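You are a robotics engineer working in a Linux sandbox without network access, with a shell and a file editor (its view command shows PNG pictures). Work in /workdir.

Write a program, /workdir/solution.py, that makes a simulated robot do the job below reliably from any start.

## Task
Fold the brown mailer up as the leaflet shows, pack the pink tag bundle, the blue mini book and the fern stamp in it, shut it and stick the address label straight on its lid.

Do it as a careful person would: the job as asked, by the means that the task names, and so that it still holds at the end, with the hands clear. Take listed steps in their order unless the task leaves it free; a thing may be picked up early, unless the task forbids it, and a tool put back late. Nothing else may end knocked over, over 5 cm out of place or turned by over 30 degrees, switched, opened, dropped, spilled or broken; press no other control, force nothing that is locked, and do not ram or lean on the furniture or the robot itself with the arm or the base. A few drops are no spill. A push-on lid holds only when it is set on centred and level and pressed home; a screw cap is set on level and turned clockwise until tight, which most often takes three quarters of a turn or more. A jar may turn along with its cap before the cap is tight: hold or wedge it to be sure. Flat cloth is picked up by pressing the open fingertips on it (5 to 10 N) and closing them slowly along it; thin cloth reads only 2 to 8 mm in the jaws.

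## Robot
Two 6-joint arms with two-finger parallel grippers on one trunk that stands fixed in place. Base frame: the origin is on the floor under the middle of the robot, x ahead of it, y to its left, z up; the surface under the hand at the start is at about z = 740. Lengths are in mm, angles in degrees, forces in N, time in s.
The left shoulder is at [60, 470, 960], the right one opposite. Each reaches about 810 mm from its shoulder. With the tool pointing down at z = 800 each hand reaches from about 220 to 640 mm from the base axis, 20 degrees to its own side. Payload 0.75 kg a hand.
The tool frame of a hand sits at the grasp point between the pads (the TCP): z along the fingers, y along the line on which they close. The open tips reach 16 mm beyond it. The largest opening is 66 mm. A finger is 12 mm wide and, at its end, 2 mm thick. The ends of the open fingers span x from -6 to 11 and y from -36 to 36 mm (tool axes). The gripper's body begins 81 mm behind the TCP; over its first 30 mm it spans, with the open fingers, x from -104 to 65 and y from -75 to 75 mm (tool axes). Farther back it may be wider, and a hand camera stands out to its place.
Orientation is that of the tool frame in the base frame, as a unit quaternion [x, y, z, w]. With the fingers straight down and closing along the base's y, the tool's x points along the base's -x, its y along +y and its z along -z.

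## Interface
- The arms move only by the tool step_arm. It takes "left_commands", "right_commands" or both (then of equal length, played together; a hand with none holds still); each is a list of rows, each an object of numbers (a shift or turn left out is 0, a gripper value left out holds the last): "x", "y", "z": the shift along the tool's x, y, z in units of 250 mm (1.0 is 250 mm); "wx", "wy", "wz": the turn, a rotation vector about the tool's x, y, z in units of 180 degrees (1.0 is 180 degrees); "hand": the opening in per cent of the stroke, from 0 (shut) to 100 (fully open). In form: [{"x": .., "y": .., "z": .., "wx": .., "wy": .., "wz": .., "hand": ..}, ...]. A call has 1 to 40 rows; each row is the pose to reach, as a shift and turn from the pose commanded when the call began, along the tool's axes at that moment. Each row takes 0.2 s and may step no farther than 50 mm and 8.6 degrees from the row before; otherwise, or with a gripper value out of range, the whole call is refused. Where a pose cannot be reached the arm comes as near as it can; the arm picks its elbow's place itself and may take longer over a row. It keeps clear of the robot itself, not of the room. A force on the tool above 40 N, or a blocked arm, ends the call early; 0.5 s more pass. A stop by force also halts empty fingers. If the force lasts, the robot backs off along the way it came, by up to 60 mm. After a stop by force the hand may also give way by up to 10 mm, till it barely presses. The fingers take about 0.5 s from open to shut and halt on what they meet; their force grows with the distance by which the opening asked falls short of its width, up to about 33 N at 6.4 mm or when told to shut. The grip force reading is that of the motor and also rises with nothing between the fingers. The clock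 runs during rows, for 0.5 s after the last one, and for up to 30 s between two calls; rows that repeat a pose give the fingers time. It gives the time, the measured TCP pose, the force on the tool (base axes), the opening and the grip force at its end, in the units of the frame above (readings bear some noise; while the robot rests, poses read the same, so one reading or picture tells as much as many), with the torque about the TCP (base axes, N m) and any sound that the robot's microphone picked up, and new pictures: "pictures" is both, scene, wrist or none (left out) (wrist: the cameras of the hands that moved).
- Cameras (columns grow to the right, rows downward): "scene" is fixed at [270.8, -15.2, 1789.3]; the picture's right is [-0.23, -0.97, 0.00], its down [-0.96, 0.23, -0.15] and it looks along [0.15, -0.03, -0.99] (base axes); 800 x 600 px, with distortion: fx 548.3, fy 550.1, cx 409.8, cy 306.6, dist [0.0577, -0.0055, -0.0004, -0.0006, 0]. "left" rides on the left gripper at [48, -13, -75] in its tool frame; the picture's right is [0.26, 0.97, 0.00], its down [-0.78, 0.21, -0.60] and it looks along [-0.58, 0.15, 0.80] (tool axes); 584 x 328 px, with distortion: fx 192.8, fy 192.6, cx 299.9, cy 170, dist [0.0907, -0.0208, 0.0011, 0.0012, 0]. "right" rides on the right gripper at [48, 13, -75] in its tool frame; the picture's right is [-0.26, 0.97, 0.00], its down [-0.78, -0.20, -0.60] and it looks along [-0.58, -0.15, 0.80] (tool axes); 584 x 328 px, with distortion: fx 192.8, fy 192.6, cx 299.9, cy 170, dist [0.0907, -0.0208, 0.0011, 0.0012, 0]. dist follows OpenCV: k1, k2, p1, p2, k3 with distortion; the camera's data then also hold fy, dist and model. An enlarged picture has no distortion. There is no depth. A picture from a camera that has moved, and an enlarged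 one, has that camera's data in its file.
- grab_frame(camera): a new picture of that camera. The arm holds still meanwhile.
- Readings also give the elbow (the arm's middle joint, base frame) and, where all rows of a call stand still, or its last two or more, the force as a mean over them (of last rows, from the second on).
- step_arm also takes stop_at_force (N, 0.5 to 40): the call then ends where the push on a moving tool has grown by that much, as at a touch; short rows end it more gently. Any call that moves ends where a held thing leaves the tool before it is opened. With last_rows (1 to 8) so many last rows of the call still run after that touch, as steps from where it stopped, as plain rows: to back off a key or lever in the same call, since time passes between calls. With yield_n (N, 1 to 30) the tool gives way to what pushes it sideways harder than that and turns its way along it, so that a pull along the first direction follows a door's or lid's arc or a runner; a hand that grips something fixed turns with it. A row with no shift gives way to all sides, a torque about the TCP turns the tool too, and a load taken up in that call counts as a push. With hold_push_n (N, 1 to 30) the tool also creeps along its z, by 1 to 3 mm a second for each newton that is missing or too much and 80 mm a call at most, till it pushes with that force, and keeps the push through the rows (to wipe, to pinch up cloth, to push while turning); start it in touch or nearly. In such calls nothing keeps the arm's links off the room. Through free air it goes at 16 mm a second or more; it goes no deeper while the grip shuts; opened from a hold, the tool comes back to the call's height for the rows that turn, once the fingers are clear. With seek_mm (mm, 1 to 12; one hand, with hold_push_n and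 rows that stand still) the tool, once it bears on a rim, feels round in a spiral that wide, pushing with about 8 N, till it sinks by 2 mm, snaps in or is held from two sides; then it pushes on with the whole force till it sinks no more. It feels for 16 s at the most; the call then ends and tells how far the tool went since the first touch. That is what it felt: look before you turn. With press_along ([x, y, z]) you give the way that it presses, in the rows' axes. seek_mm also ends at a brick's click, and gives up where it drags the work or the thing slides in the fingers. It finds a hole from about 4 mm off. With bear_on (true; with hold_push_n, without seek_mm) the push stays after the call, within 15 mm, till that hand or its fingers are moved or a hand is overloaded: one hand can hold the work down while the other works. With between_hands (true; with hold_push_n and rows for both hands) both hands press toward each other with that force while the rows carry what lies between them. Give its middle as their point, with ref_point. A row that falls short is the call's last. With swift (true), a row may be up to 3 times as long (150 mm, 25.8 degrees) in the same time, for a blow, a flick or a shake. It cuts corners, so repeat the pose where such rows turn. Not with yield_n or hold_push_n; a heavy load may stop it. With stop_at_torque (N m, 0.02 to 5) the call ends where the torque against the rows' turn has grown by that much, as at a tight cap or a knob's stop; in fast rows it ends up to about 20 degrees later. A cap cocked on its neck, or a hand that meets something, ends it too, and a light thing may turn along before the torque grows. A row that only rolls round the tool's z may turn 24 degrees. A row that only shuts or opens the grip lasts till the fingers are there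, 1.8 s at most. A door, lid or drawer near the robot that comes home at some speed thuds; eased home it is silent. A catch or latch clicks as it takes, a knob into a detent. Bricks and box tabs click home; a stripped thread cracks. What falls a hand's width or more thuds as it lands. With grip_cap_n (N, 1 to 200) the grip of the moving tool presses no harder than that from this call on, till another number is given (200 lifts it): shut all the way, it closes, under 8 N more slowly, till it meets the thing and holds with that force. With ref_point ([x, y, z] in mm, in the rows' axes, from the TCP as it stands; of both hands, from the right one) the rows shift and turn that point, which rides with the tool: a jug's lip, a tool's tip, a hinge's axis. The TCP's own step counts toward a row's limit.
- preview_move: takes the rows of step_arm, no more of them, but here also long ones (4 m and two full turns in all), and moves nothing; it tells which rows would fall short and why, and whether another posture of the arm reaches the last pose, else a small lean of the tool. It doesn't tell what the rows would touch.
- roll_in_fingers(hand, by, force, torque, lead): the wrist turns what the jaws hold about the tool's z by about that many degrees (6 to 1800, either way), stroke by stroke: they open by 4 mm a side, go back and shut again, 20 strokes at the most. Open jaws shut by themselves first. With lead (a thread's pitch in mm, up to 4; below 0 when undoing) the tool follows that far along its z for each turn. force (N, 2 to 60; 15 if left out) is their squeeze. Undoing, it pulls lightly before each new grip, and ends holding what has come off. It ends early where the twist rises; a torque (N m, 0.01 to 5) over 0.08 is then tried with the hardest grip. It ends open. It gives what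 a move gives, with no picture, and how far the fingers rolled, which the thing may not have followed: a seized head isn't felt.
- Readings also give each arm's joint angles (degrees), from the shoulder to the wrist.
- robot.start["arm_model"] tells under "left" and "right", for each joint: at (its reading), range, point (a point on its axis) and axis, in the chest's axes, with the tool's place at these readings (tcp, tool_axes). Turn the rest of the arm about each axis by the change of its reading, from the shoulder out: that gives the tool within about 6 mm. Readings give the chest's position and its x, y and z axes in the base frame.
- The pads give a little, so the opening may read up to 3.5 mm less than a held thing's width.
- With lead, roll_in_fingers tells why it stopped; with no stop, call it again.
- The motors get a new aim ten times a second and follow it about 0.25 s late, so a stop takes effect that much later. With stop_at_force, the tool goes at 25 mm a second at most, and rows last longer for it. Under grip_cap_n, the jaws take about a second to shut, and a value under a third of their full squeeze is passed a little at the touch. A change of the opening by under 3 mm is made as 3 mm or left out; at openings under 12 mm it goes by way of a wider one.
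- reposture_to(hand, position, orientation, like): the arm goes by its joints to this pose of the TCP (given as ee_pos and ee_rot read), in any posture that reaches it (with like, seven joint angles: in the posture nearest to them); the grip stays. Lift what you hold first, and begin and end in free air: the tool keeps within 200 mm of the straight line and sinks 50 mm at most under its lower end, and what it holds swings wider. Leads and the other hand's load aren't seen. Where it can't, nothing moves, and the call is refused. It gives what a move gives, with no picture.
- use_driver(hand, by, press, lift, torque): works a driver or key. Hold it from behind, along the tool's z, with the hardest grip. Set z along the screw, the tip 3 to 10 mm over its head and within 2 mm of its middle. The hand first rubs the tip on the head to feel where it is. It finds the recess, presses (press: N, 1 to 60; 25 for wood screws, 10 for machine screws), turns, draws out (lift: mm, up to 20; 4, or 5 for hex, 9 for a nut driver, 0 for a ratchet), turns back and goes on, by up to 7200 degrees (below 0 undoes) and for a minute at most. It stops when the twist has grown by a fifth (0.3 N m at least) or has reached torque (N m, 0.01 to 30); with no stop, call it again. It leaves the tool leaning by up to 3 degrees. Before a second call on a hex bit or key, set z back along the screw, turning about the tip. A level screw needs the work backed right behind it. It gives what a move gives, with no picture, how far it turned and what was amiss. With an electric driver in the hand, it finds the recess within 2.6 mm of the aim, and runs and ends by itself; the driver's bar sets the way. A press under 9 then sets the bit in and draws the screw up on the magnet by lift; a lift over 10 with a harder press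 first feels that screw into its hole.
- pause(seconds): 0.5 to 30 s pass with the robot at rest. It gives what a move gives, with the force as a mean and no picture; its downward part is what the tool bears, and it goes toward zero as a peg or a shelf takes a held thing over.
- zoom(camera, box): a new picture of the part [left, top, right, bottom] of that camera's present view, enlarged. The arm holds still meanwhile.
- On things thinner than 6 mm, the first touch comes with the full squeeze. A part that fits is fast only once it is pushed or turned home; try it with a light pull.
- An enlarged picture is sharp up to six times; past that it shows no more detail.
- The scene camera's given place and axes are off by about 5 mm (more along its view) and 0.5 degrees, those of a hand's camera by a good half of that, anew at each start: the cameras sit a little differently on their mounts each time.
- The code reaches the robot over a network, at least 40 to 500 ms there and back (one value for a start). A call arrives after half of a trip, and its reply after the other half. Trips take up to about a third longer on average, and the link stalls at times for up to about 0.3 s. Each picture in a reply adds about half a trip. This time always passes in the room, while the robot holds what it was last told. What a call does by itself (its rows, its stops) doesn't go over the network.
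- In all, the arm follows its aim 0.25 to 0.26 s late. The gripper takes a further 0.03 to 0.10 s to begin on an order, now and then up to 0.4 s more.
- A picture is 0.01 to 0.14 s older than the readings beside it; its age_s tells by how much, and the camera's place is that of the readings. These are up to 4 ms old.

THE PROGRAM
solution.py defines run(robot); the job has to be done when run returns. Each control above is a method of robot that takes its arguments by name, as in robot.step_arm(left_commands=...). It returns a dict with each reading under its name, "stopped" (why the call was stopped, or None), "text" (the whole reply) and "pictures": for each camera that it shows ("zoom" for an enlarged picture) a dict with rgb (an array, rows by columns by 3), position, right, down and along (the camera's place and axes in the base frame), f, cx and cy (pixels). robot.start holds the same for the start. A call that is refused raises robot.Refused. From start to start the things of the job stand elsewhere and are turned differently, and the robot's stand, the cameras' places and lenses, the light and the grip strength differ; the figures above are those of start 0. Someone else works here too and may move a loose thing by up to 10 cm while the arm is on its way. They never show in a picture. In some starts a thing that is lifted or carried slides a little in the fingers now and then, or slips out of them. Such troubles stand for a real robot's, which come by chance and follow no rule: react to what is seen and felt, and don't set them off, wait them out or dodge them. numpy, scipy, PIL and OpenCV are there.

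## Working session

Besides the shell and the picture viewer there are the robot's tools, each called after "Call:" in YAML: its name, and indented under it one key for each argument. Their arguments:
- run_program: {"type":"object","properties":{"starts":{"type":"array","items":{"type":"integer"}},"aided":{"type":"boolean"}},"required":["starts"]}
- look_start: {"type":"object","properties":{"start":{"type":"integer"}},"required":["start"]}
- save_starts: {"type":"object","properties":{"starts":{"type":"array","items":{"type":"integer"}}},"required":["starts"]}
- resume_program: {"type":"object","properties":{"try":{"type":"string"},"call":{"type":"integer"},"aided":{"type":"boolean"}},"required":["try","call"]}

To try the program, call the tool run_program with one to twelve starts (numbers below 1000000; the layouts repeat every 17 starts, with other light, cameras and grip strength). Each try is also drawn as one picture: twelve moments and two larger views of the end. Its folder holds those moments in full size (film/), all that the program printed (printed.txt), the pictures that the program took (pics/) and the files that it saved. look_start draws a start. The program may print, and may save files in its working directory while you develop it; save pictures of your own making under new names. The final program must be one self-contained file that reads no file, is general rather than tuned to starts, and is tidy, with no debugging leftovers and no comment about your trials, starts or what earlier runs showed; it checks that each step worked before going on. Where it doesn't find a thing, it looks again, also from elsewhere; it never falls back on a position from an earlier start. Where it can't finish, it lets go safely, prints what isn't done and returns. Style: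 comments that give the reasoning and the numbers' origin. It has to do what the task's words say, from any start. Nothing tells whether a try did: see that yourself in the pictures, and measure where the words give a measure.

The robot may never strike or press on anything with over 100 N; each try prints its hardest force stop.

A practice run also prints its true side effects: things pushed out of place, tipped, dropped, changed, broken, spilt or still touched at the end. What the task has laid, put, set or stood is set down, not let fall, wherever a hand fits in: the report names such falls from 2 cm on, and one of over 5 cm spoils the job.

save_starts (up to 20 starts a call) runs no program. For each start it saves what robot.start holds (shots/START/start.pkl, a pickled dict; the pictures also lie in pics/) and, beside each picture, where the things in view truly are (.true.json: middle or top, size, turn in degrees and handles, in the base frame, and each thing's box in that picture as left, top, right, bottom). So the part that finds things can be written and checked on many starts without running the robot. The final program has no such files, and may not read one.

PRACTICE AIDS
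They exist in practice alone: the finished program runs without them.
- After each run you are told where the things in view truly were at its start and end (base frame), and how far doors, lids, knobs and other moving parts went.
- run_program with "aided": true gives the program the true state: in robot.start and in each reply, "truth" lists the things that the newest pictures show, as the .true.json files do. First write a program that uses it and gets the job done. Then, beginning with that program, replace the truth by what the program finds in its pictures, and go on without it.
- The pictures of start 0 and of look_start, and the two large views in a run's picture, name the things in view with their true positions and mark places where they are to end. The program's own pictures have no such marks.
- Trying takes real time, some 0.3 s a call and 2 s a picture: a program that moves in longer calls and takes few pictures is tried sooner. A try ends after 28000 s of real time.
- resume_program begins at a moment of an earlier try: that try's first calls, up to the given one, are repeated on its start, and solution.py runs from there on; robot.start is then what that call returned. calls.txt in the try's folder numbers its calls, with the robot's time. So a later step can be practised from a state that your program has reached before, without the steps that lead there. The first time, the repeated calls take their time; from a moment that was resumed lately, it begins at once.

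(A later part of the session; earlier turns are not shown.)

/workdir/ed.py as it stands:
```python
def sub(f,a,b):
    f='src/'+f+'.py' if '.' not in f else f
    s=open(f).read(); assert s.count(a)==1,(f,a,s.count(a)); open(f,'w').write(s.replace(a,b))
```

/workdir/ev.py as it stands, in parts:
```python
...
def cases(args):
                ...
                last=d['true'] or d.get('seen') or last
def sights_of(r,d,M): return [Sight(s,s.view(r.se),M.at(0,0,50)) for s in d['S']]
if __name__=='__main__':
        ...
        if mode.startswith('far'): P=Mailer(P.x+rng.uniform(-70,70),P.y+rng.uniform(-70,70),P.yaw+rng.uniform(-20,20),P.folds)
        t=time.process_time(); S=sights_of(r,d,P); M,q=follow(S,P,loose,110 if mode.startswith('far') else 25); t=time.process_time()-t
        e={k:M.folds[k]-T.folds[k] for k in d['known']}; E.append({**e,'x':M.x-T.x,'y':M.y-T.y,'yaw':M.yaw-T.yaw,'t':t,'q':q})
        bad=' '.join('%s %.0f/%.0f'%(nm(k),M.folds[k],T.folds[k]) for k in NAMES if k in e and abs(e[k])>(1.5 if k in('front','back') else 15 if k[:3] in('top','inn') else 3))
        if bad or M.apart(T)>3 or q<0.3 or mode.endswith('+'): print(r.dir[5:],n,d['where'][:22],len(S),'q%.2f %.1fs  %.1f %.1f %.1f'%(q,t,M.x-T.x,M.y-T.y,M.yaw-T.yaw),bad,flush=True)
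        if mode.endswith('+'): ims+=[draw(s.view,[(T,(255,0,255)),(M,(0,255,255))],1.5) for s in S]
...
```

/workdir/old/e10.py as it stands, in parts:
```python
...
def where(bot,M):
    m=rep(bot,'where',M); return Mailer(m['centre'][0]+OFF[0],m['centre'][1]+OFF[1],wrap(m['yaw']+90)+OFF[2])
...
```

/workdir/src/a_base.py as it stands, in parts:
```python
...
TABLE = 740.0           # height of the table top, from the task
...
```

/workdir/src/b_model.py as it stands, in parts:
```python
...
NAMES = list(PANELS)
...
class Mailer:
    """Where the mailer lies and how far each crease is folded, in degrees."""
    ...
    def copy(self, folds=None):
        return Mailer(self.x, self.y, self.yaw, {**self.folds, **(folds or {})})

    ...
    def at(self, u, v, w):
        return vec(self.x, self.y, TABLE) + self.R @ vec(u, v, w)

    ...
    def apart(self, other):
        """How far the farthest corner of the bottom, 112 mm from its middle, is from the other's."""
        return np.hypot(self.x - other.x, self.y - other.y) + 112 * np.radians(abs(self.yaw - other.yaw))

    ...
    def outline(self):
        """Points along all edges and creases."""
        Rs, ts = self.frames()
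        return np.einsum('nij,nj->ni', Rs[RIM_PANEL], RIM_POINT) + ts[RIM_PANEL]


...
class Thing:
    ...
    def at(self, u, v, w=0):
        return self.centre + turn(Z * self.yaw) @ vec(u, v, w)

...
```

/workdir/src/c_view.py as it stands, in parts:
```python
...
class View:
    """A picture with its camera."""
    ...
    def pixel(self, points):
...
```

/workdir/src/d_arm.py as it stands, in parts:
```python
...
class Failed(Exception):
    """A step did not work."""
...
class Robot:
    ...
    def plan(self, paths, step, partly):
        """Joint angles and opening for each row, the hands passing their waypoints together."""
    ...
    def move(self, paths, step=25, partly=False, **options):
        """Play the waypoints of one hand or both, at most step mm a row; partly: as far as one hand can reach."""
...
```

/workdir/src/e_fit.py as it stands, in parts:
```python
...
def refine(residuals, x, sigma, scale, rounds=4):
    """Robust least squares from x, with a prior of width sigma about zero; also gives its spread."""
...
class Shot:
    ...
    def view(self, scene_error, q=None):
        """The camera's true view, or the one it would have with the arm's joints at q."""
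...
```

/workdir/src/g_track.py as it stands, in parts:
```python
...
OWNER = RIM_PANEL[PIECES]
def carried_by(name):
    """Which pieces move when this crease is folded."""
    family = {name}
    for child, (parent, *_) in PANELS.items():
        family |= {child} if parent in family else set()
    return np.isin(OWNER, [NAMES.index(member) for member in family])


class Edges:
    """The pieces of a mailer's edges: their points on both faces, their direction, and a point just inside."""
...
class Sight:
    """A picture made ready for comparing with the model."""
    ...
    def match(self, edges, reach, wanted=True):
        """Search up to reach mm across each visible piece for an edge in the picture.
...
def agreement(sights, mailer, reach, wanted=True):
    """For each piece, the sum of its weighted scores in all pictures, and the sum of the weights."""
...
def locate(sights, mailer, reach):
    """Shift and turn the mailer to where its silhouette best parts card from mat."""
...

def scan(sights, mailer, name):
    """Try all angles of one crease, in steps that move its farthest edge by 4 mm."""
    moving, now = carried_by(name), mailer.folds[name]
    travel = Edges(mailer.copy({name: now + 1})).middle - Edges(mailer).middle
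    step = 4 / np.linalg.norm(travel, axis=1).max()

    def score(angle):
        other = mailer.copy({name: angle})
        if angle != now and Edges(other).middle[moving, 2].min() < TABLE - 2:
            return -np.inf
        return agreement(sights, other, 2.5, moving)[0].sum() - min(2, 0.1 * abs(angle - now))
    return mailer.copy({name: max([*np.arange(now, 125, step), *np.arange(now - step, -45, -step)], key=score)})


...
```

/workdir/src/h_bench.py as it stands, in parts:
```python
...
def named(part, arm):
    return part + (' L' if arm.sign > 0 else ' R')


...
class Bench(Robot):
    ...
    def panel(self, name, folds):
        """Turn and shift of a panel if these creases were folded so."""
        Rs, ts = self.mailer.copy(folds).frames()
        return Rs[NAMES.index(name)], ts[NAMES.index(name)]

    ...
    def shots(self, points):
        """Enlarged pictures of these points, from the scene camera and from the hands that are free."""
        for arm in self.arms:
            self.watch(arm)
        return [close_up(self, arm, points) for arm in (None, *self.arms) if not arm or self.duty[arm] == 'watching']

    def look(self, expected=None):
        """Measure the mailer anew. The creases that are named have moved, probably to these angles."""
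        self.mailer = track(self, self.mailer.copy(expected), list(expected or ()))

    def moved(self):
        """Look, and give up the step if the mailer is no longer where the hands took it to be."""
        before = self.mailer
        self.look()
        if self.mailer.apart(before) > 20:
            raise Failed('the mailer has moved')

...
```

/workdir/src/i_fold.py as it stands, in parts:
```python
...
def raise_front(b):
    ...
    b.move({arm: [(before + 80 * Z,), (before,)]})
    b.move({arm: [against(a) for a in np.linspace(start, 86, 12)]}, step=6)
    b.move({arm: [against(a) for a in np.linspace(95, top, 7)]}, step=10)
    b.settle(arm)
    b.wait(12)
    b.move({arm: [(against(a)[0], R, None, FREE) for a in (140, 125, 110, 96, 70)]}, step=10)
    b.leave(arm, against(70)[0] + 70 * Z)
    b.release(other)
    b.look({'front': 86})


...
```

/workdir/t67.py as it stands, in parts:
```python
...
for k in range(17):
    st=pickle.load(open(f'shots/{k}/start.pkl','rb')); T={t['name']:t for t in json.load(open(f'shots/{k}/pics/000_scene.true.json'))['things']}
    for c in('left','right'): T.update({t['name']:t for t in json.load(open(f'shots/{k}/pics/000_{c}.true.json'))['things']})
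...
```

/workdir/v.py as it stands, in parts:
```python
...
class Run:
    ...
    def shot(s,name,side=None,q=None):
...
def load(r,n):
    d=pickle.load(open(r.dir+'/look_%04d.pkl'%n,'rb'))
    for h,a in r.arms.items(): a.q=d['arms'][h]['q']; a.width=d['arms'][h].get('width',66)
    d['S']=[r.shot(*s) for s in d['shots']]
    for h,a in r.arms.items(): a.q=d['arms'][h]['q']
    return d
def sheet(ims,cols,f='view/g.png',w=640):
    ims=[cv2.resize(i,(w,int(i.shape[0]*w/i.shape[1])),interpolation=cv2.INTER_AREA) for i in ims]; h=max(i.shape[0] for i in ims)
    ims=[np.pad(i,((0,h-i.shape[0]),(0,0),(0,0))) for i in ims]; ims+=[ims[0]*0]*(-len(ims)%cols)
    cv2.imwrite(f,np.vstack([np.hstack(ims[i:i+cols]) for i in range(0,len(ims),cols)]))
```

View /workdir/view/g.png

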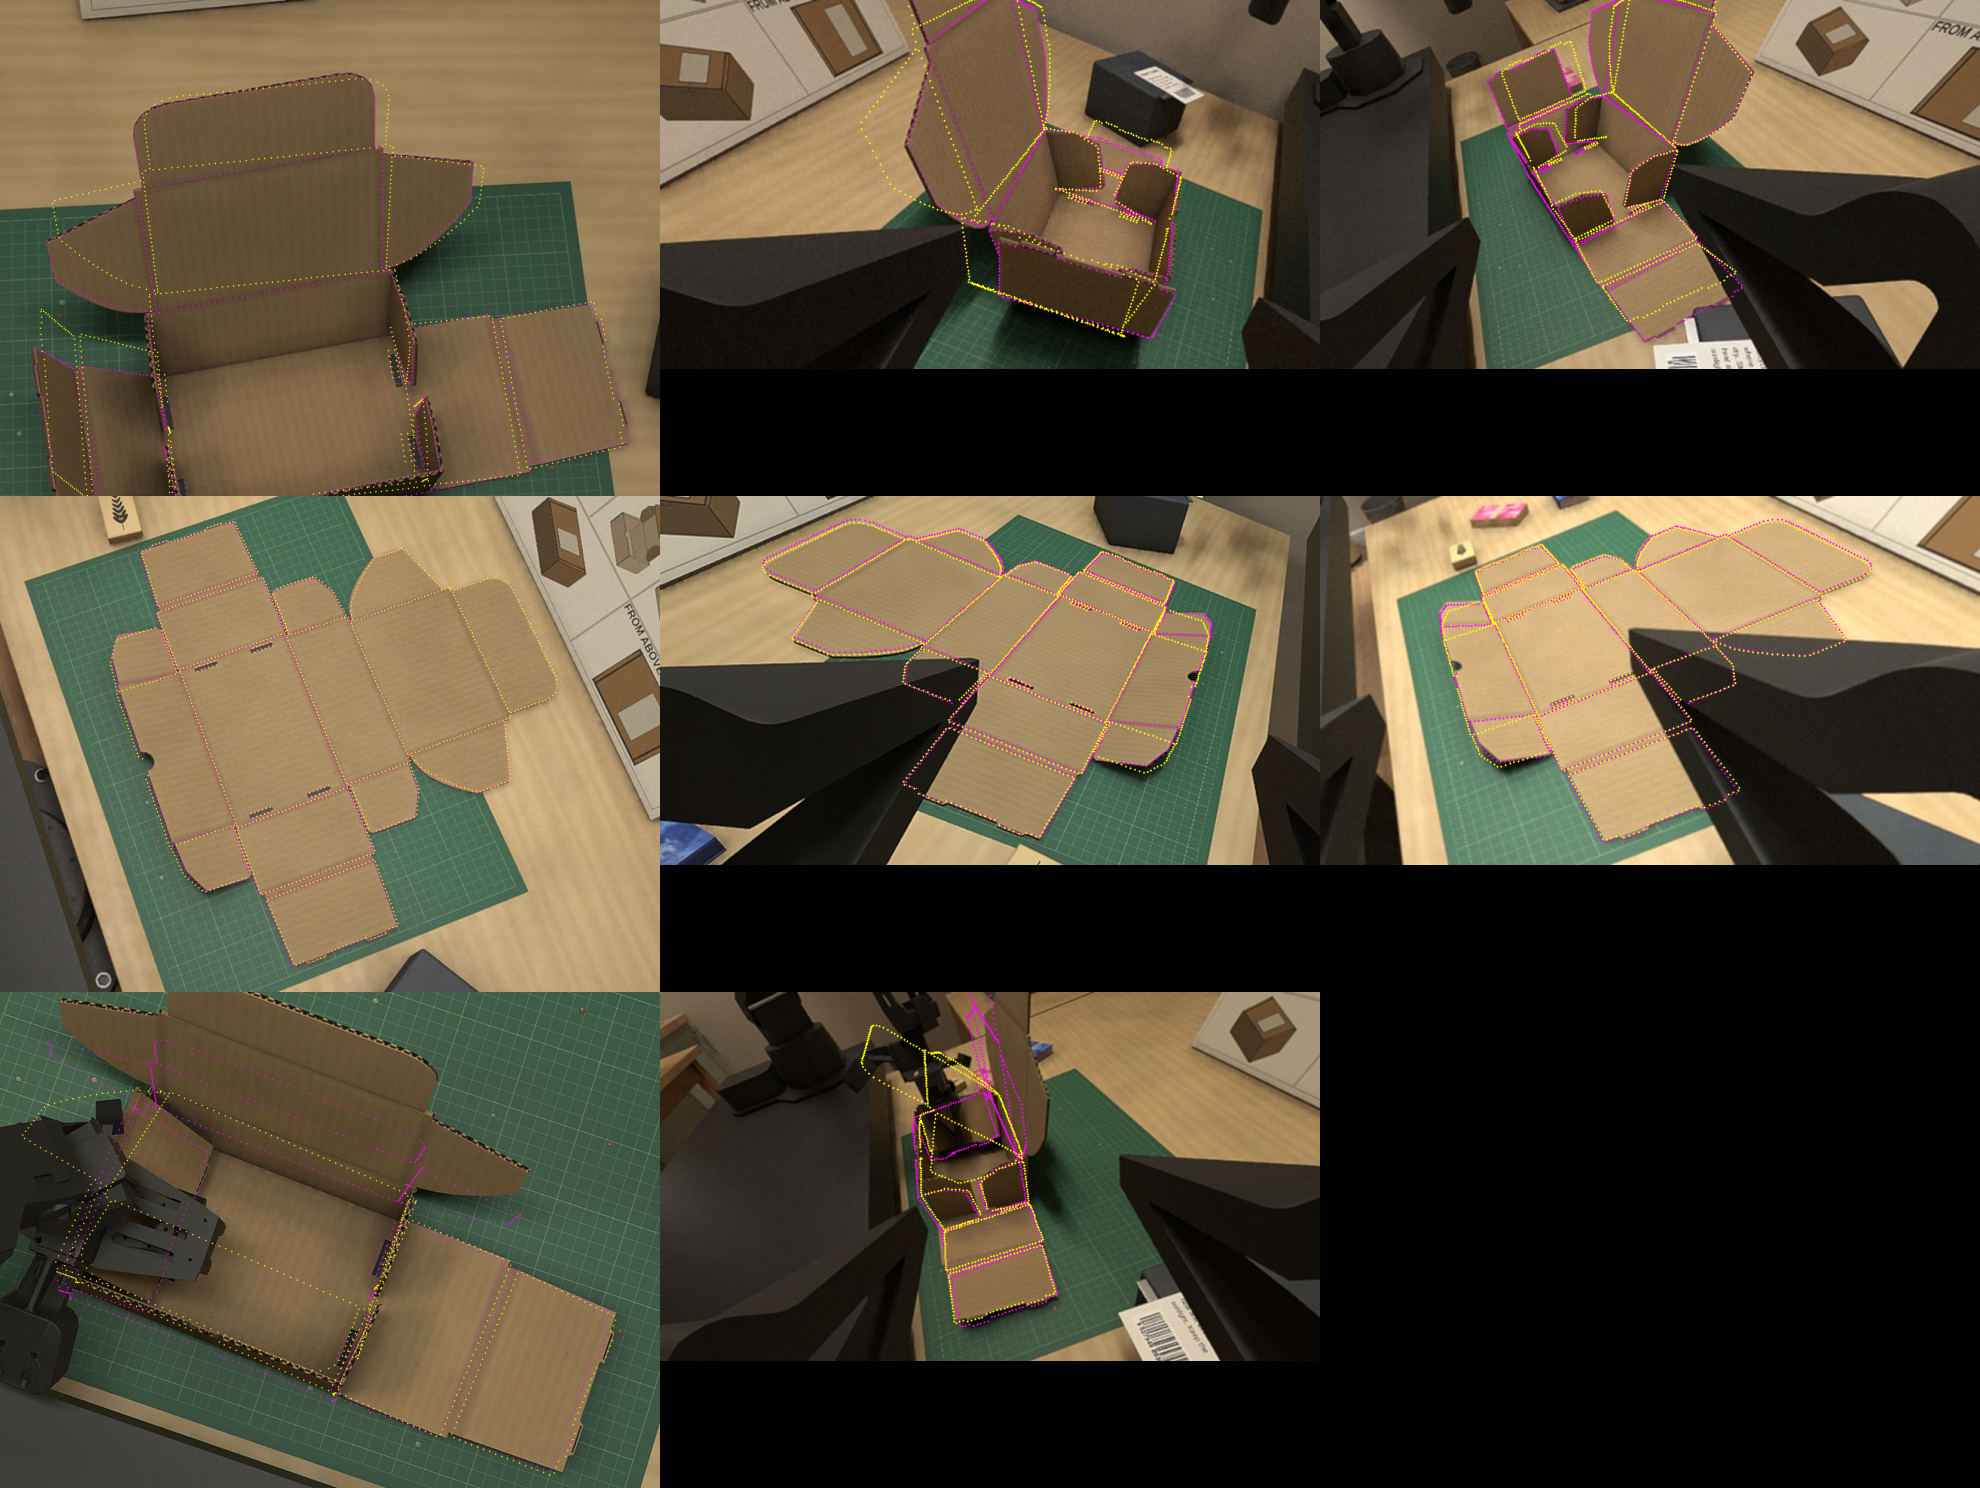

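```bash
cd /workdir && export OMP_NUM_THREADS=1; python3 - <<'E'
s=open('src/g_track.py').read()
i=s.index('def scan(')
s=s[:i]+'''def scan(sights, mailer, name, doubt):
    """Try all angles of one crease, in steps that move its farthest edge by 4 mm.

    A far angle has to be better than the present one by as many pieces as doubt says.
    """
    moving, now = carried_by(name), mailer.folds[name]
    travel = Edges(mailer.copy({name: now + 1})).middle - Edges(mailer).middle
    step = 4 / np.linalg.norm(travel, axis=1).max()

    def score(angle):
        other = mailer.copy({name: angle})
        if angle != now and Edges(other).middle[moving, 2].min() < TABLE - 2:
            return -np.inf
        return agreement(sights, other, 2.5, moving)[0].sum() - doubt * min(1, abs(angle - now) / 20)
    return mailer.copy({name: max([now, *np.arange(now + step, 125, step), *np.arange(now - step, -45, -step)], key=score)})


def adjust(sights, mailer, free, reaches):
    """Fit the place and the free creases to the edges near the model's; each camera may be off by half a mm."""
    def changed(x):
        folds = {name: mailer.folds[name] + change for name, change in zip(free, x[3:])}
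        return Mailer(mailer.x + x[0], mailer.y + x[1], mailer.yaw + x[2], {**mailer.folds, **folds})
    x = np.zeros(3 + len(free) + 2 * len(sights))
    sigma = np.r_[5, 5, 3, [3.0] * len(free), np.repeat([0.1 * sight.gain for sight in sights], 2)]
    for reach in reaches:
        edges, found = Edges(changed(x)), []
        for sight in sights:
            pieces, score, weight, pixels, across = sight.match(edges, reach)
            good = (score > 0) & (weight > 0.3)
            found.append((sight, pieces[good], pixels[good], across[good]))

        def residuals(x):
            middle = Edges(changed(x)).middle
            return np.concatenate([np.sum((sight.view.pixel(middle[pieces]) + off - pixels) * across, 1) / sight.gain
                                   for (sight, pieces, pixels, across), off in zip(found, x[3 + len(free):].reshape(-1, 2))])
        x, _ = refine(residuals, x, sigma, reach / 3, 2)
    return changed(x)


def follow(sights, mailer, free, loose, reach):
    """The mailer as the pictures show it, and the share of its edges that they confirm."""
    mailer = adjust(sights, locate(sights, mailer, reach), free, (4,))
    for _ in range(3):
        before = mailer
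        for name in free:
            score, weight = agreement(sights, mailer, 2, OWNER == NAMES.index(name)).sum(1)
            # The top of a side wall is too narrow to show its own angle.
            if not name.startswith('top') and (name in loose or score < 0.6 * weight - 0.5):
                mailer = scan(sights, mailer, name, 2 if name in loose else 6)
        mailer = adjust(sights, mailer, free, (4, 2.5, 1.5))
        if all(abs(mailer.folds[name] - before.folds[name]) < 8 for name in free):
            break
    score, weight = agreement(sights, mailer, 1.5).sum(1)
    return mailer, score / (weight + 10)


def track(b, mailer, loose):
    """Find the mailer near where it is thought to be, else anywhere that someone may have pushed it."""
    # Once a side wall has clicked home, it and the ears within it cannot move.
    free = [name for name in NAMES[1:] if name.startswith('wing') or name[-2:] not in [named('', arm) for arm in b.locked]]
    results = []
    for reach, margin in ((25, 15), (125, 110)):
        frame = np.vstack([mailer.outline() + margin * way for way in (X, Y, -X, -Y)])
        sights = [Sight(shot, shot.view(b.scene_error), mailer.at(0, 0, 50)) for shot in b.shots(frame)]
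        results.append(follow(sights, mailer, free, loose, reach))
        # A right fit has 0.7 to 0.95 of its edges confirmed.
        if results[-1][1] > 0.62:
            break
    mailer, quality = max(results, key=lambda result: result[1])
    if quality < 0.4:
        raise Failed('the mailer is not in sight')
    return mailer
'''
open('src/g_track.py','w').write(s)
s=open('ev.py').read()
s=s.replace("M,q=follow(S,P,loose,110 if mode.startswith('far') else 25)","M,q=follow(S,P,free_of(P),loose,125 if mode.startswith('far') else 25)")
s=s.replace("def sights_of","""def free_of(P):
    L=[s for s in(' L',' R') if P.folds['top'+s]+P.folds['inner'+s]>172]
    for s in L: P.folds.update({'front ear'+s:90,'back ear'+s:90,'outer'+s:90,'top'+s:82,'inner'+s:98})
    return [n for n in NAMES[1:] if n.startswith('wing') or n[-2:] not in L]
def sights_of""")
s=s.replace("(1.5 if k in('front','back') else 15 if k[:3] in('top','inn') else 3)","(2 if k in('front','back') and T.folds[k]>50 else 45 if k[:3] in('top','inn') and T.folds['inner'+k[-2:]]>60 else 15 if k[:3] in('top','inn') else 4)").replace("M.apart(T)>3 or q<0.3","M.apart(T)>4 or q<0.62")
open('ev.py','w').write(s)
E
(python3 ev.py rec '055*' '056*' '057*' '058*' '059*' '060*' > /tmp/rec.txt 2>&1 &  python3 ev.py stale '055*' '056*' '057*' '058*' '059*' '060*' > /tmp/stale.txt 2>&1; wait); cat /tmp/rec.txt; echo; cat /tmp/stale.txt
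```

```text
055_start11 556 moved<hold<build_side 2 q0.80 0.4s  0.8 -1.4 -0.5 FeR 81/86
055_start11 615 roll_strip<build_side< 2 q0.90 0.3s  0.9 -0.6 -0.0 BeL 84/90
055_start11 634 roll_strip<build_side< 2 q0.55 1.7s  5.0 -0.3 -1.5 B 80/85 oL 83/87
055_start11 653 fold_box 3 q-0.27 3.2s  -17.8 -36.9 -19.5 F 94/90 B 97/79 flap -4/0 FeL -19/86 BeL 12/86 oL 38/51 iL 12/76 oR 114/-4
055_start2 321 moved<hold<bend_back 2 q0.89 0.4s  0.2 0.8 0.2 oR 0/5
055_start2 490 moved<hold<hook 1 q0.88 0.1s  0.6 0.5 -0.1 B 72/70
055_start2 609 roll_strip<build_side< 2 q0.51 1.0s  2.2 1.9 -0.4 F 93/87 B 83/86
055_start2 625 moved<hold<roll_strip 1 q0.72 0.3s  0.3 0.5 -0.5 oL 82/64
055_start2 708 moved<hold<roll_strip 1 q0.69 0.2s  0.2 0.6 -0.5 oL 85/66
055_start2 738 roll_strip<build_side< 2 q0.88 0.3s  0.6 0.8 -0.4 FeL 84/89
055_start2 763 moved<hold<roll_strip 1 q0.69 0.2s  -0.0 0.2 0.1 oL 84/68
055_start2 789 moved<hold<build_side 2 q0.88 0.3s  -0.1 0.3 -0.2 FeL 83/87 FeR -2/85
055_start2 817 moved<hold<roll_strip 1 q0.67 0.2s  0.8 1.2 0.0 oL 82/66
059_start2 558 slide<fold_box 3 q0.66 4.2s  1.5 2.1 -0.9 F 85/87 B 71/69 wL 7/3 oL 77/47 iL -41/26
060_start2 669 roll_strip<build_side< 2 q0.84 0.3s  0.1 -0.2 -0.2 FeR 81/90 BeR 85/90
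060_start2 818 moved<clamp<fold_wing 1 q0.87 0.1s  0.8 0.8 0.3 lid -4/-8
060_start2 861 shut_lid<shut_box 1 q0.87 0.4s  1.1 0.4 0.1 B 93/90 lid 85/63
x 0.09~0.74 | y 0.09~1.15 | yaw -0.19~0.43 | t 0.44~0.46 | q 0.85~0.09 | F 0.16~0.98 | B 0.03~1.75 | lid -0.52~2.48 | flap 0.44~2.02 | FeL 0.40~0.78 | BeL 0.27~0.84 | wL -0.04~0.83 | oL -0.02~1.46 | tL 0.70~1.81 | iL -0.10~3.19 | FeR 0.60~1.38 | BeR 0.50~0.90 | wR 0.21~0.51 | oR -0.38~1.13 | tR -0.03~1.47 | iR 0.98~1.67 | 199

055_start11 615 roll_strip<build_side< 2 q0.93 0.8s  0.8 -0.6 -0.0 FeL 79/90 BeL 85/90
055_start11 634 roll_strip<build_side< 2 q0.55 1.8s  5.2 -0.3 -1.6 B 80/85 wL 8/4
055_start11 653 fold_box 3 q-0.27 3.2s  -17.8 -36.9 -19.5 F 94/90 B 97/79 flap -4/0 FeL -19/86 BeL 12/86 oL 38/51 iL 12/76 oR 114/-4
055_start2 599 roll_strip<build_side< 2 q0.93 1.0s  0.5 0.4 -0.4 FeL 83/90
055_start2 609 roll_strip<build_side< 2 q0.54 1.6s  2.0 1.6 -0.4 F 93/87 B 84/86 lid -4/-0
055_start2 738 roll_strip<build_side< 2 q0.88 0.5s  0.6 0.8 -0.4 FeL 82/89 BeL 84/88
055_start2 797 roll_strip<build_side< 2 q0.87 0.5s  -0.0 0.7 -0.1 FeL 83/89
060_start2 575 roll_strip<build_side< 2 q0.89 0.9s  0.2 1.2 -0.5 FeL 84/90 BeL 83/90 tL 5/68 iL 118/51
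060_start2 669 roll_strip<build_side< 2 q0.78 0.8s  0.0 -0.1 -0.2 FeR 80/90 BeR 79/90 oR 98/90 tR 7/80 iR 108/36
060_start2 861 shut_lid<shut_box 1 q0.88 0.7s  1.1 0.4 0.1 B 93/90 lid 85/63
060_start2 875 shut_lid<shut_box 3 q0.82 0.9s  -0.1 0.7 0.3 wL 96/100
x 0.07~0.81 | y 0.21~1.38 | yaw -0.21~0.45 | t 0.79~0.58 | q 0.88~0.12 | F 0.08~1.10 | B 0.36~1.92 | lid -0.65~1.57 | flap 1.58~2.26 | FeL 0.40~1.36 | BeL 0.12~1.77 | wL 0.07~0.44 | oL 0.30~1.45 | tL 0.70~2.53 | iL -0.10~3.42 | FeR 0.61~1.23 | BeR 0.40~0.98 | wR 0.21~0.49 | oR -0.11~1.17 | tR -0.15~1.59 | iR 1.03~1.70 | 84
```

```bash
cd /workdir && export OMP_NUM_THREADS=1; python3 ev.py rec+ 055_start2:789 060_start2:861,875,669 >/dev/null; cat > /tmp/t.py <<'E'
__name__='x'
exec(open('ev.py').read())
for r,n,d in cases(['055_start2:789']):
    P=Mailer(*d['true']); S=sights_of(r,d,P); P=adjust(S,P,NAMES[1:],(4,2.5))
    for a in(85,-2):
        for s in S: print(a,agreement([s],P.copy({'front ear R':a}),2.5,OWNER==NAMES.index('front ear R')).sum(1))
E
python3 /tmp/t.py
```

```text
85 [0. 0.]
85 [2.8 6.8]
-2 [4.8 7.3]
-2 [4.1 4.3]
```

View /workdir/view/g.png

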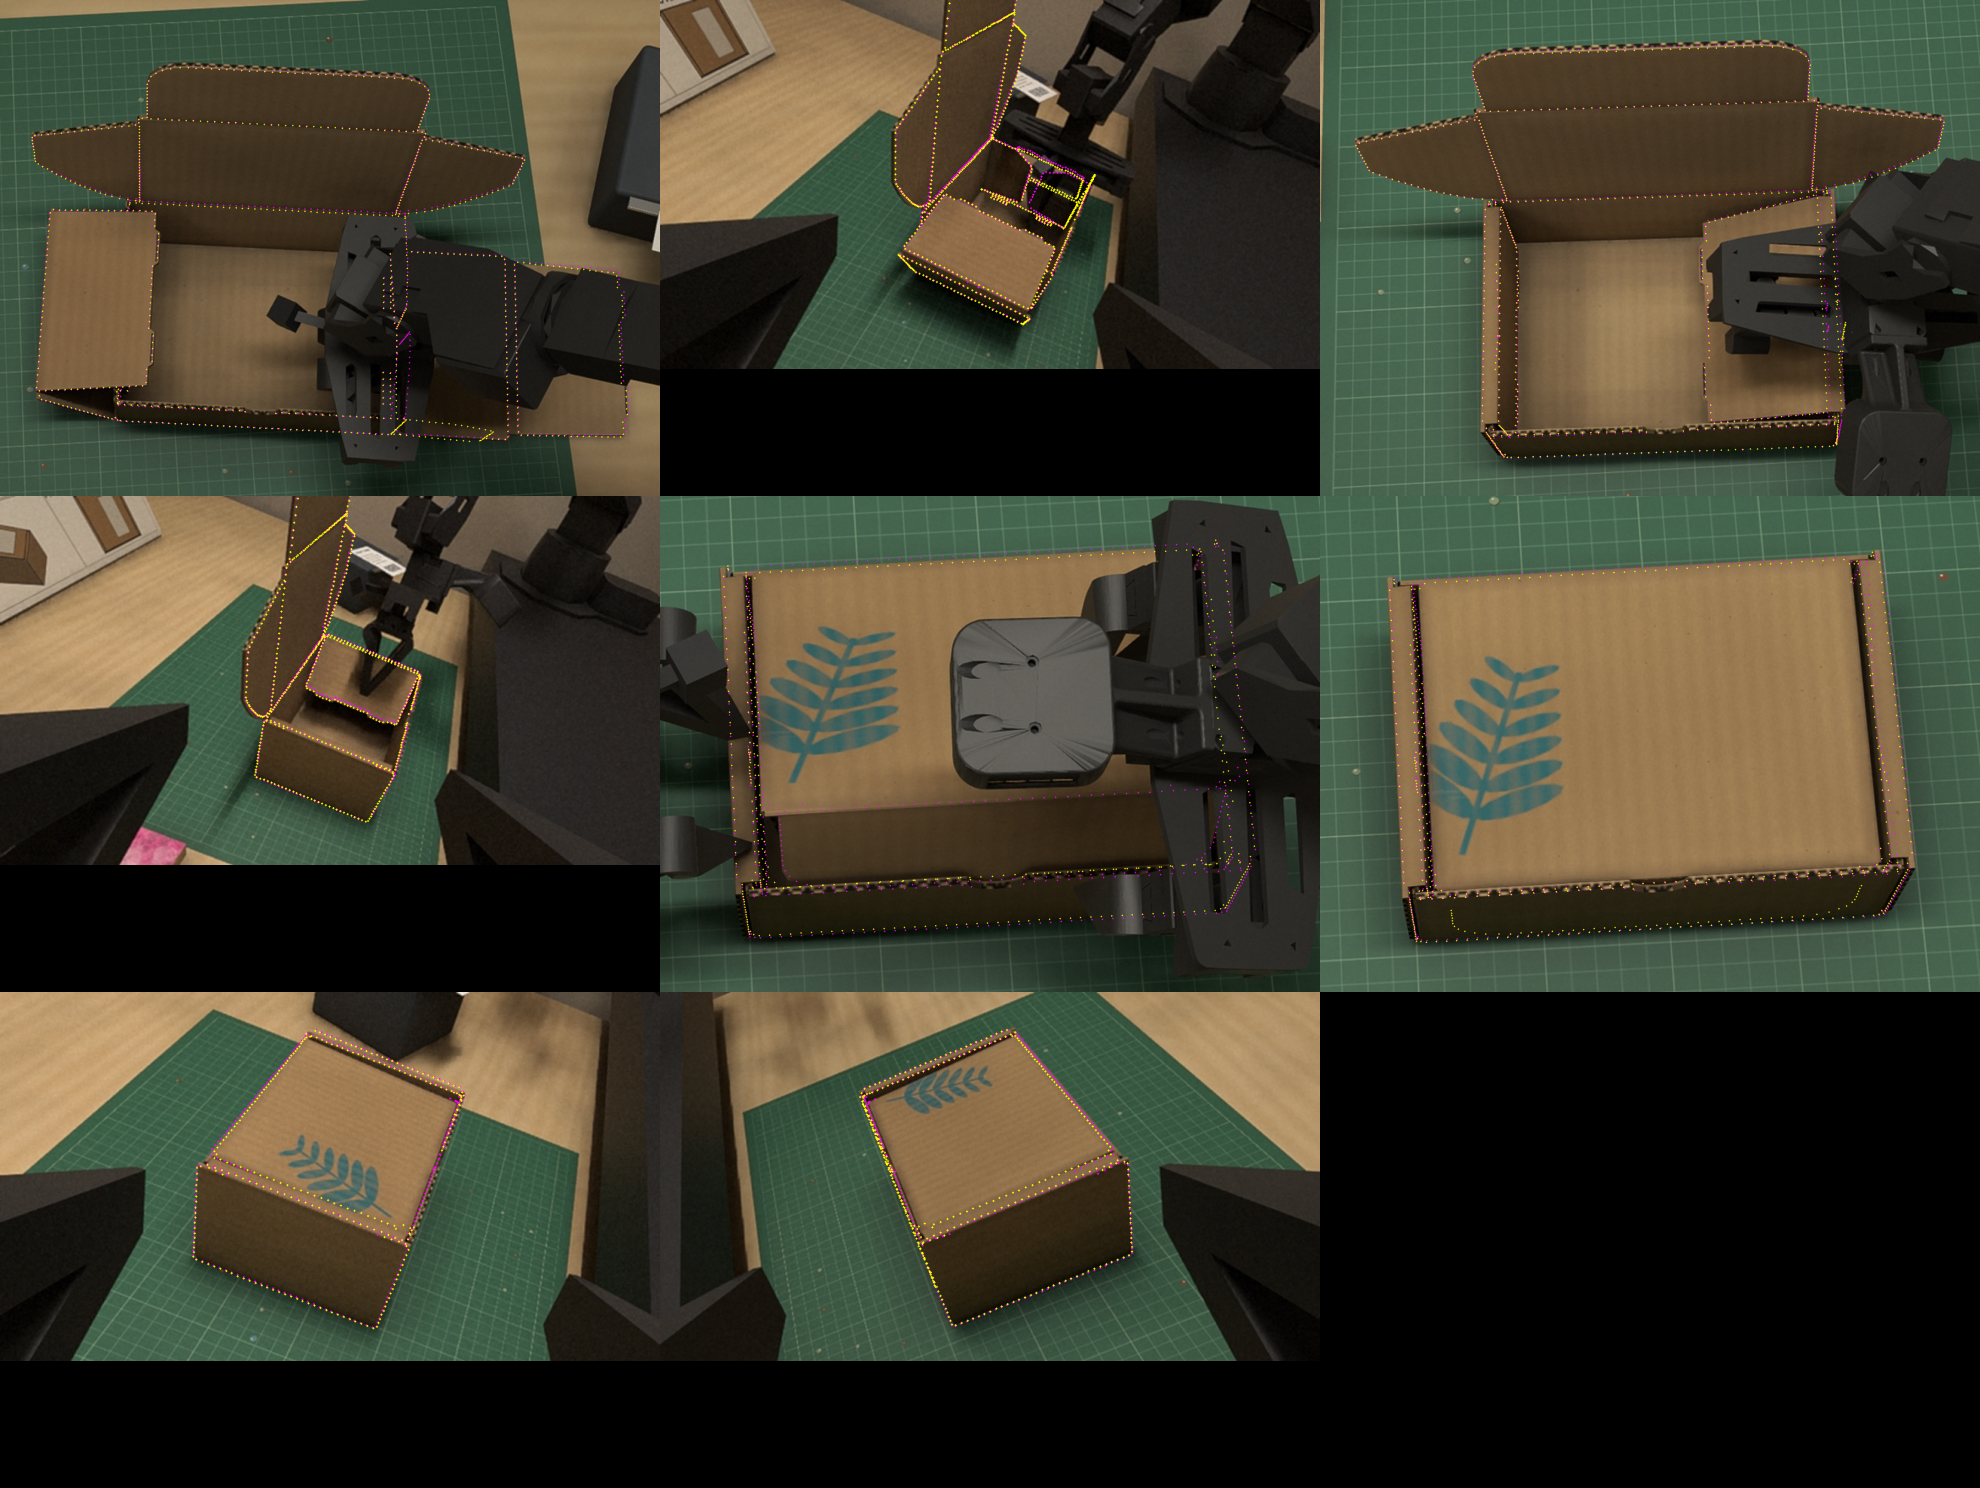

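```bash
cd /workdir && export OMP_NUM_THREADS=1; PYTHONPATH=. python3 - <<'E'
from ed import sub
sub('src/g_track.py','''    moving, now = carried_by(name), mailer.folds[name]
    travel = Edges(mailer.copy({name: now + 1})).middle - Edges(mailer).middle
    step = 4 / np.linalg.norm(travel, axis=1).max()

    def score(angle):
        other = mailer.copy({name: angle})
        if angle != now and Edges(other).middle[moving, 2].min() < TABLE - 2:
            return -np.inf
        return agreement(sights, other, 2.5, moving)[0].sum() - doubt * min(1, abs(angle - now) / 20)
''','''    moving, now, edges = carried_by(name), mailer.folds[name], Edges(mailer)
    step = 4 / np.linalg.norm(Edges(mailer.copy({name: now + 1})).middle - edges.middle, axis=1).max()
    others = [sight.match(edges, 2, ~moving)[3:] for sight in sights]

    def score(angle):
        edges, total = Edges(mailer.copy({name: angle})), -doubt * min(1, abs(angle - now) / 20)
        if angle != now and edges.middle[moving, 2].min() < TABLE - 2:
            return -np.inf
        for sight, (taken, normals) in zip(sights, others):
            _, scores, weights, pixels, across = sight.match(edges, 2.5, moving)
            # A line in the picture that another panel accounts for is little evidence.
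            gap = (pixels[:, None] - taken) / sight.gain
            shared = ((np.abs(np.sum(gap * normals, 2)) < 2.5) & (np.linalg.norm(gap, axis=2) < 8)
                      & (np.abs(across @ normals.T) > 0.9)).any(1)
            total += np.where(shared, np.minimum(scores, 0.3), scores) @ weights
        return total
''')
E
(python3 ev.py rec '055*' '056*' '057*' '058*' '059*' '060*' > /tmp/rec.txt 2>&1 &  python3 ev.py stale '055*' '056*' '057*' '058*' '059*' '060*' > /tmp/stale.txt 2>&1; python3 ev.py far 055_start11 > /tmp/far.txt 2>&1; wait); cat /tmp/rec.txt; echo; cat /tmp/stale.txt; echo; cat /tmp/far.txt
```

```text
055_start11 556 moved<hold<build_side 2 q0.80 0.4s  0.8 -1.4 -0.5 FeR 81/86
055_start11 615 roll_strip<build_side< 2 q0.90 0.3s  0.9 -0.6 -0.0 BeL 84/90
055_start11 634 roll_strip<build_side< 2 q0.55 2.0s  5.0 -0.3 -1.5 B 80/85 oL 83/87
055_start11 653 fold_box 3 q-0.27 5.2s  -18.6 -37.1 -19.8 F 95/90 B 97/79 flap -5/0 FeL -18/86 BeL 10/86 oL 38/51 iL 12/76 oR 116/-4
055_start2 321 moved<hold<bend_back 2 q0.89 0.4s  0.2 0.8 0.2 oR 0/5
055_start2 490 moved<hold<hook 1 q0.88 0.1s  0.6 0.5 -0.1 B 72/70
055_start2 599 roll_strip<build_side< 2 q0.91 0.3s  0.5 0.4 -0.4 FeL 84/90
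055_start2 609 roll_strip<build_side< 2 q0.51 1.1s  2.2 1.9 -0.4 F 93/87 B 83/86
055_start2 625 moved<hold<roll_strip 1 q0.72 0.3s  0.3 0.5 -0.5 oL 82/64
055_start2 708 moved<hold<roll_strip 1 q0.69 0.1s  0.2 0.6 -0.5 oL 85/66
055_start2 738 roll_strip<build_side< 2 q0.88 0.3s  0.6 0.8 -0.4 FeL 84/89
055_start2 763 moved<hold<roll_strip 1 q0.69 0.1s  -0.0 0.2 0.1 oL 84/68
055_start2 817 moved<hold<roll_strip 1 q0.67 0.2s  0.8 1.2 0.0 oL 82/66
059_start2 558 slide<fold_box 3 q0.22 2.0s  10.3 5.5 -4.7 F 81/87 B 73/69 FeL 92/87 wL -10/3 FeR 79/86 wR -5/-1 oR 5/0
060_start2 669 roll_strip<build_side< 2 q0.84 0.3s  0.1 -0.2 -0.2 FeR 81/90 BeR 85/90
060_start2 818 moved<clamp<fold_wing 1 q0.87 0.1s  0.8 0.8 0.3 lid -4/-8
060_start2 861 shut_lid<shut_box 1 q0.86 0.2s  1.1 0.4 0.2 B 93/90
x 0.09~0.74 | y 0.09~1.15 | yaw -0.18~0.42 | t 0.48~0.57 | q 0.85~0.09 | F 0.16~1.01 | B 0.03~1.75 | lid -0.52~2.38 | flap 0.44~2.17 | FeL 0.40~0.78 | BeL 0.27~0.84 | wL -0.04~0.86 | oL -0.02~1.47 | tL 0.70~1.86 | iL -0.10~3.43 | FeR 0.60~1.33 | BeR 0.50~0.90 | wR 0.21~0.51 | oR -0.38~1.13 | tR -0.03~1.47 | iR 0.98~1.66 | 199

055_start11 615 roll_strip<build_side< 2 q0.83 0.6s  1.1 -0.6 -0.1 FeL 82/90 BeL 84/90 oL 104/90 iL 26/109
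055_start11 634 roll_strip<build_side< 2 q0.55 2.0s  5.2 -0.3 -1.6 B 80/85 wL 8/4
055_start11 653 fold_box 3 q-0.27 5.2s  -18.6 -37.1 -19.8 F 95/90 B 97/79 flap -5/0 FeL -18/86 BeL 10/86 oL 38/51 iL 12/76 oR 116/-4
055_start2 599 roll_strip<build_side< 2 q0.93 0.9s  0.5 0.4 -0.4 FeL 83/90
055_start2 609 roll_strip<build_side< 2 q0.54 1.7s  2.0 1.6 -0.4 F 93/87 B 84/86 lid -4/-0
055_start2 738 roll_strip<build_side< 2 q0.88 0.5s  0.6 0.8 -0.4 FeL 82/89 BeL 84/88
055_start2 797 roll_strip<build_side< 2 q0.87 0.5s  -0.0 0.7 -0.1 FeL 85/89
060_start2 575 roll_strip<build_side< 2 q0.88 0.9s  0.1 1.2 -0.5 FeL 84/90 BeL 83/90 oL 95/90 tL 4/68 iL 114/51
060_start2 669 roll_strip<build_side< 2 q0.78 0.6s  0.0 -0.1 -0.2 FeR 80/90 BeR 80/90 oR 98/90 tR 5/80 iR 111/36
060_start2 861 shut_lid<shut_box 1 q0.87 0.7s  1.1 0.4 0.2 B 93/90
060_start2 875 shut_lid<shut_box 3 q0.83 1.0s  -0.2 0.6 0.3 flap 105/88 wL 96/100
x 0.07~0.89 | y 0.21~1.38 | yaw -0.21~0.45 | t 0.86~0.67 | q 0.88~0.12 | F 0.08~1.10 | B 0.35~1.92 | lid -0.65~1.54 | flap 2.62~6.67 | FeL 0.40~1.48 | BeL 0.12~1.76 | wL 0.09~0.48 | oL 0.30~1.49 | tL 0.70~3.14 | iL -0.10~3.84 | FeR 0.61~1.23 | BeR 0.40~0.98 | wR 0.22~0.49 | oR -0.11~1.18 | tR -0.17~1.57 | iR 1.01~1.64 | 84

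055_start11 494 fold_back_ear<fold_box 2 q0.84 5.4s  1.0 -1.3 -0.8 oL 91/-0 iL -32/0
055_start11 556 moved<hold<build_side 2 q0.80 4.0s  0.8 -1.5 -0.5 FeR 81/86
055_start11 607 moved<hold<build_side 2 q0.84 4.1s  1.0 -0.5 -0.2 FeR 81/86 oR 16/0
055_start11 615 roll_strip<build_side< 2 q0.90 4.4s  0.9 -0.6 -0.0 FeL 85/90 BeL 85/90
055_start11 634 roll_strip<build_side< 2 q0.51 4.7s  6.4 0.0 -2.0 F 89/87 B 79/85 wL 10/4
055_start11 653 fold_box 3 q0.85 10.6s  1.7 -1.5 -0.0 FeL 93/86 oR 0/-4
x 0.76~0.56 | y -1.31~0.52 | yaw -0.39~0.38 | t 5.21~1.63 | q 0.88~0.13 | F 0.40~1.10 | B 0.31~1.02 | lid -0.96~0.82 | flap 1.83~1.49 | FeL 0.29~0.82 | BeL -0.05~1.71 | wL -0.02~0.84 | oL -0.19~1.26 | tL 0.75~3.12 | iL 1.11~6.75 | FeR 0.93~1.72 | BeR -0.13~1.70 | wR 0.39~0.51 | oR -0.01~2.28 | tR -0.20~1.35 | iR 1.02~1.99 | 45
```

```bash
cd /workdir && export OMP_NUM_THREADS=1; PYTHONPATH=. python3 - <<'E'
from ed import sub
sub('src/g_track.py','''            score, weight = agreement(sights, mailer, 2, OWNER == NAMES.index(name)).sum(1)
            # The top of a side wall is too narrow to show its own angle.
            if not name.startswith('top') and (name in loose or score < 0.6 * weight - 0.5):
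''','''            score, weight = agreement(sights, mailer, 2, OWNER == NAMES.index(name)).sum(1)
            # With fewer than three pictures a hand is at the mailer, and may be what hides a missing panel.
            missing = score < 0.6 * weight - 0.5 and len(sights) == 3
            # The top of a side wall is too narrow to show its own angle.
            if (name in loose or missing) and not name.startswith('top'):
''')
sub('src/h_bench.py','''        before = self.mailer
        self.look()
        if self.mailer.apart''','''        before = self.mailer
        self.mailer = track(self, before, []).copy(before.folds)
        if self.mailer.apart''')
sub('src/i_fold.py',"b.look({'front': 86})","b.look({'front': 86, 'front ear L': -15, 'front ear R': -15})")
E
cat > /tmp/t.py <<'E'
exec(open('v.py').read())
ims=[]
for k in range(17):
    st=pickle.load(open(f'shots/{k}/start.pkl','rb')); V=View(st['pictures']['scene'])
    im=V.plan(np.arange(800,150,-2.),np.arange(620,-620,-2.),757)[:,:,::-1].copy(); cv2.putText(im,str(k),(5,25),0,1,(0,255,255),2); ims.append(im)
sheet(ims,3,w=620)
E
python3 /tmp/t.py; python3 - <<'E'
import json,glob
for k in range(17):
    T={}
    for f in glob.glob(f'/workdir/shots/{k}/pics/*.true.json'):
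        d=json.load(open(f)); d=d if isinstance(d,list) else d.get('things',d)
        for t in d: T[t['name']]=t
    print(k,[(n[:6],T[n]['centre'][:2],T[n]['yaw']) for n in T if not n.startswith('brown')])
print([(n,T[n]['size'],T[n]['centre'][2]) for n in T if not n.startswith('brown')])
E
```

```text
0 [('pink t', [476.0, 286.0], -85.0), ('blue m', [567.0, 329.0], -153.0), ('fern s', [393.0, 274.0], 42.0), ('addres', [495.0, -374.0], -71.0)]
1 [('pink t', [409.0, 372.0], -71.0), ('blue m', [505.0, 379.0], -99.0), ('fern s', [319.0, 349.0], -8.0), ('addres', [422.0, -306.0], -98.0)]
2 [('pink t', [434.0, 333.0], -90.0), ('blue m', [545.0, 329.0], 68.0), ('fern s', [336.0, 392.0], -90.0), ('addres', [378.0, -333.0], -109.0)]
3 [('pink t', [489.0, 337.0], -91.0), ('blue m', [568.0, 337.0], -81.0), ('fern s', [389.0, 274.0], 96.0), ('addres', [434.0, -364.0], -100.0)]
4 [('pink t', [423.0, 306.0], -69.0), ('blue m', [547.0, 287.0], 21.0), ('fern s', [307.0, 278.0], -53.0), ('addres', [362.0, -446.0], -112.0)]
5 [('pink t', [434.0, 328.0], -90.0), ('blue m', [542.0, 295.0], 105.0), ('fern s', [354.0, 337.0], -81.0), ('addres', [403.0, -382.0], -60.0)]
6 [('pink t', [465.0, 350.0], -93.0), ('blue m', [562.0, 365.0], -102.0), ('fern s', [355.0, 401.0], 43.0), ('addres', [463.0, -277.0], -118.0)]
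7 [('pink t', [466.0, 357.0], -101.0), ('blue m', [568.0, 340.0], -75.0), ('fern s', [354.0, 334.0], -9.0), ('addres', [494.0, -429.0], -53.0)]
8 [('pink t', [432.0, 343.0], -98.0), ('blue m', [527.0, 372.0], 157.0), ('fern s', [359.0, 321.0], -77.0), ('addres', [412.0, -326.0], -81.0)]
9 [('pink t', [452.0, 308.0], 137.0), ('blue m', [579.0, 289.0], 81.0), ('fern s', [362.0, 216.0], 84.0), ('addres', [424.0, -454.0], -60.0)]
10 [('pink t', [478.0, 359.0], -87.0), ('blue m', [577.0, 381.0], -126.0), ('fern s', [377.0, 341.0], 160.0), ('addres', [474.0, -335.0], -61.0)]
11 [('pink t', [397.0, 358.0], -95.0), ('blue m', [518.0, 405.0], 115.0), ('fern s', [317.0, 384.0], 22.0), ('addres', [415.0, -287.0], -93.0)]
12 [('pink t', [429.0, 337.0], -74.0), ('blue m', [544.0, 279.0], -156.0), ('fern s', [301.0, 296.0], 91.0), ('addres', [360.0, -397.0], -87.0)]
13 [('pink t', [476.0, 329.0], -91.0), ('blue m', [547.0, 353.0], -86.0), ('fern s', [371.0, 286.0], -13.0), ('addres', [408.0, -386.0], -73.0)]
14 [('pink t', [417.0, 371.0], 78.0), ('blue m', [528.0, 382.0], -106.0), ('fern s', [305.0, 394.0], 147.0), ('addres', [356.0, -355.0], -91.0)]
15 [('pink t', [501.0, 339.0], -115.0), ('blue m', [600.0, 365.0], 80.0), ('fern s', [373.0, 380.0], -32.0), ('addres', [467.0, -340.0], -101.0)]
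16 [('pink t', [447.0, 401.0], -108.0), ('blue m', [540.0, 340.0], 75.0), ('fern s', [297.0, 290.0], -36.0), ('addres', [380.0, -379.0], -65.0)]
[('pink tag bundle', [95.0, 50.0, 16.0], 748.0), ('blue mini book', [76.0, 54.0, 16.0], 748.0), ('fern stamp', [60.0, 40.0, 17.0], 748.0), ('address label', [60.0, 90.0, 0.0], 815.0)]
```

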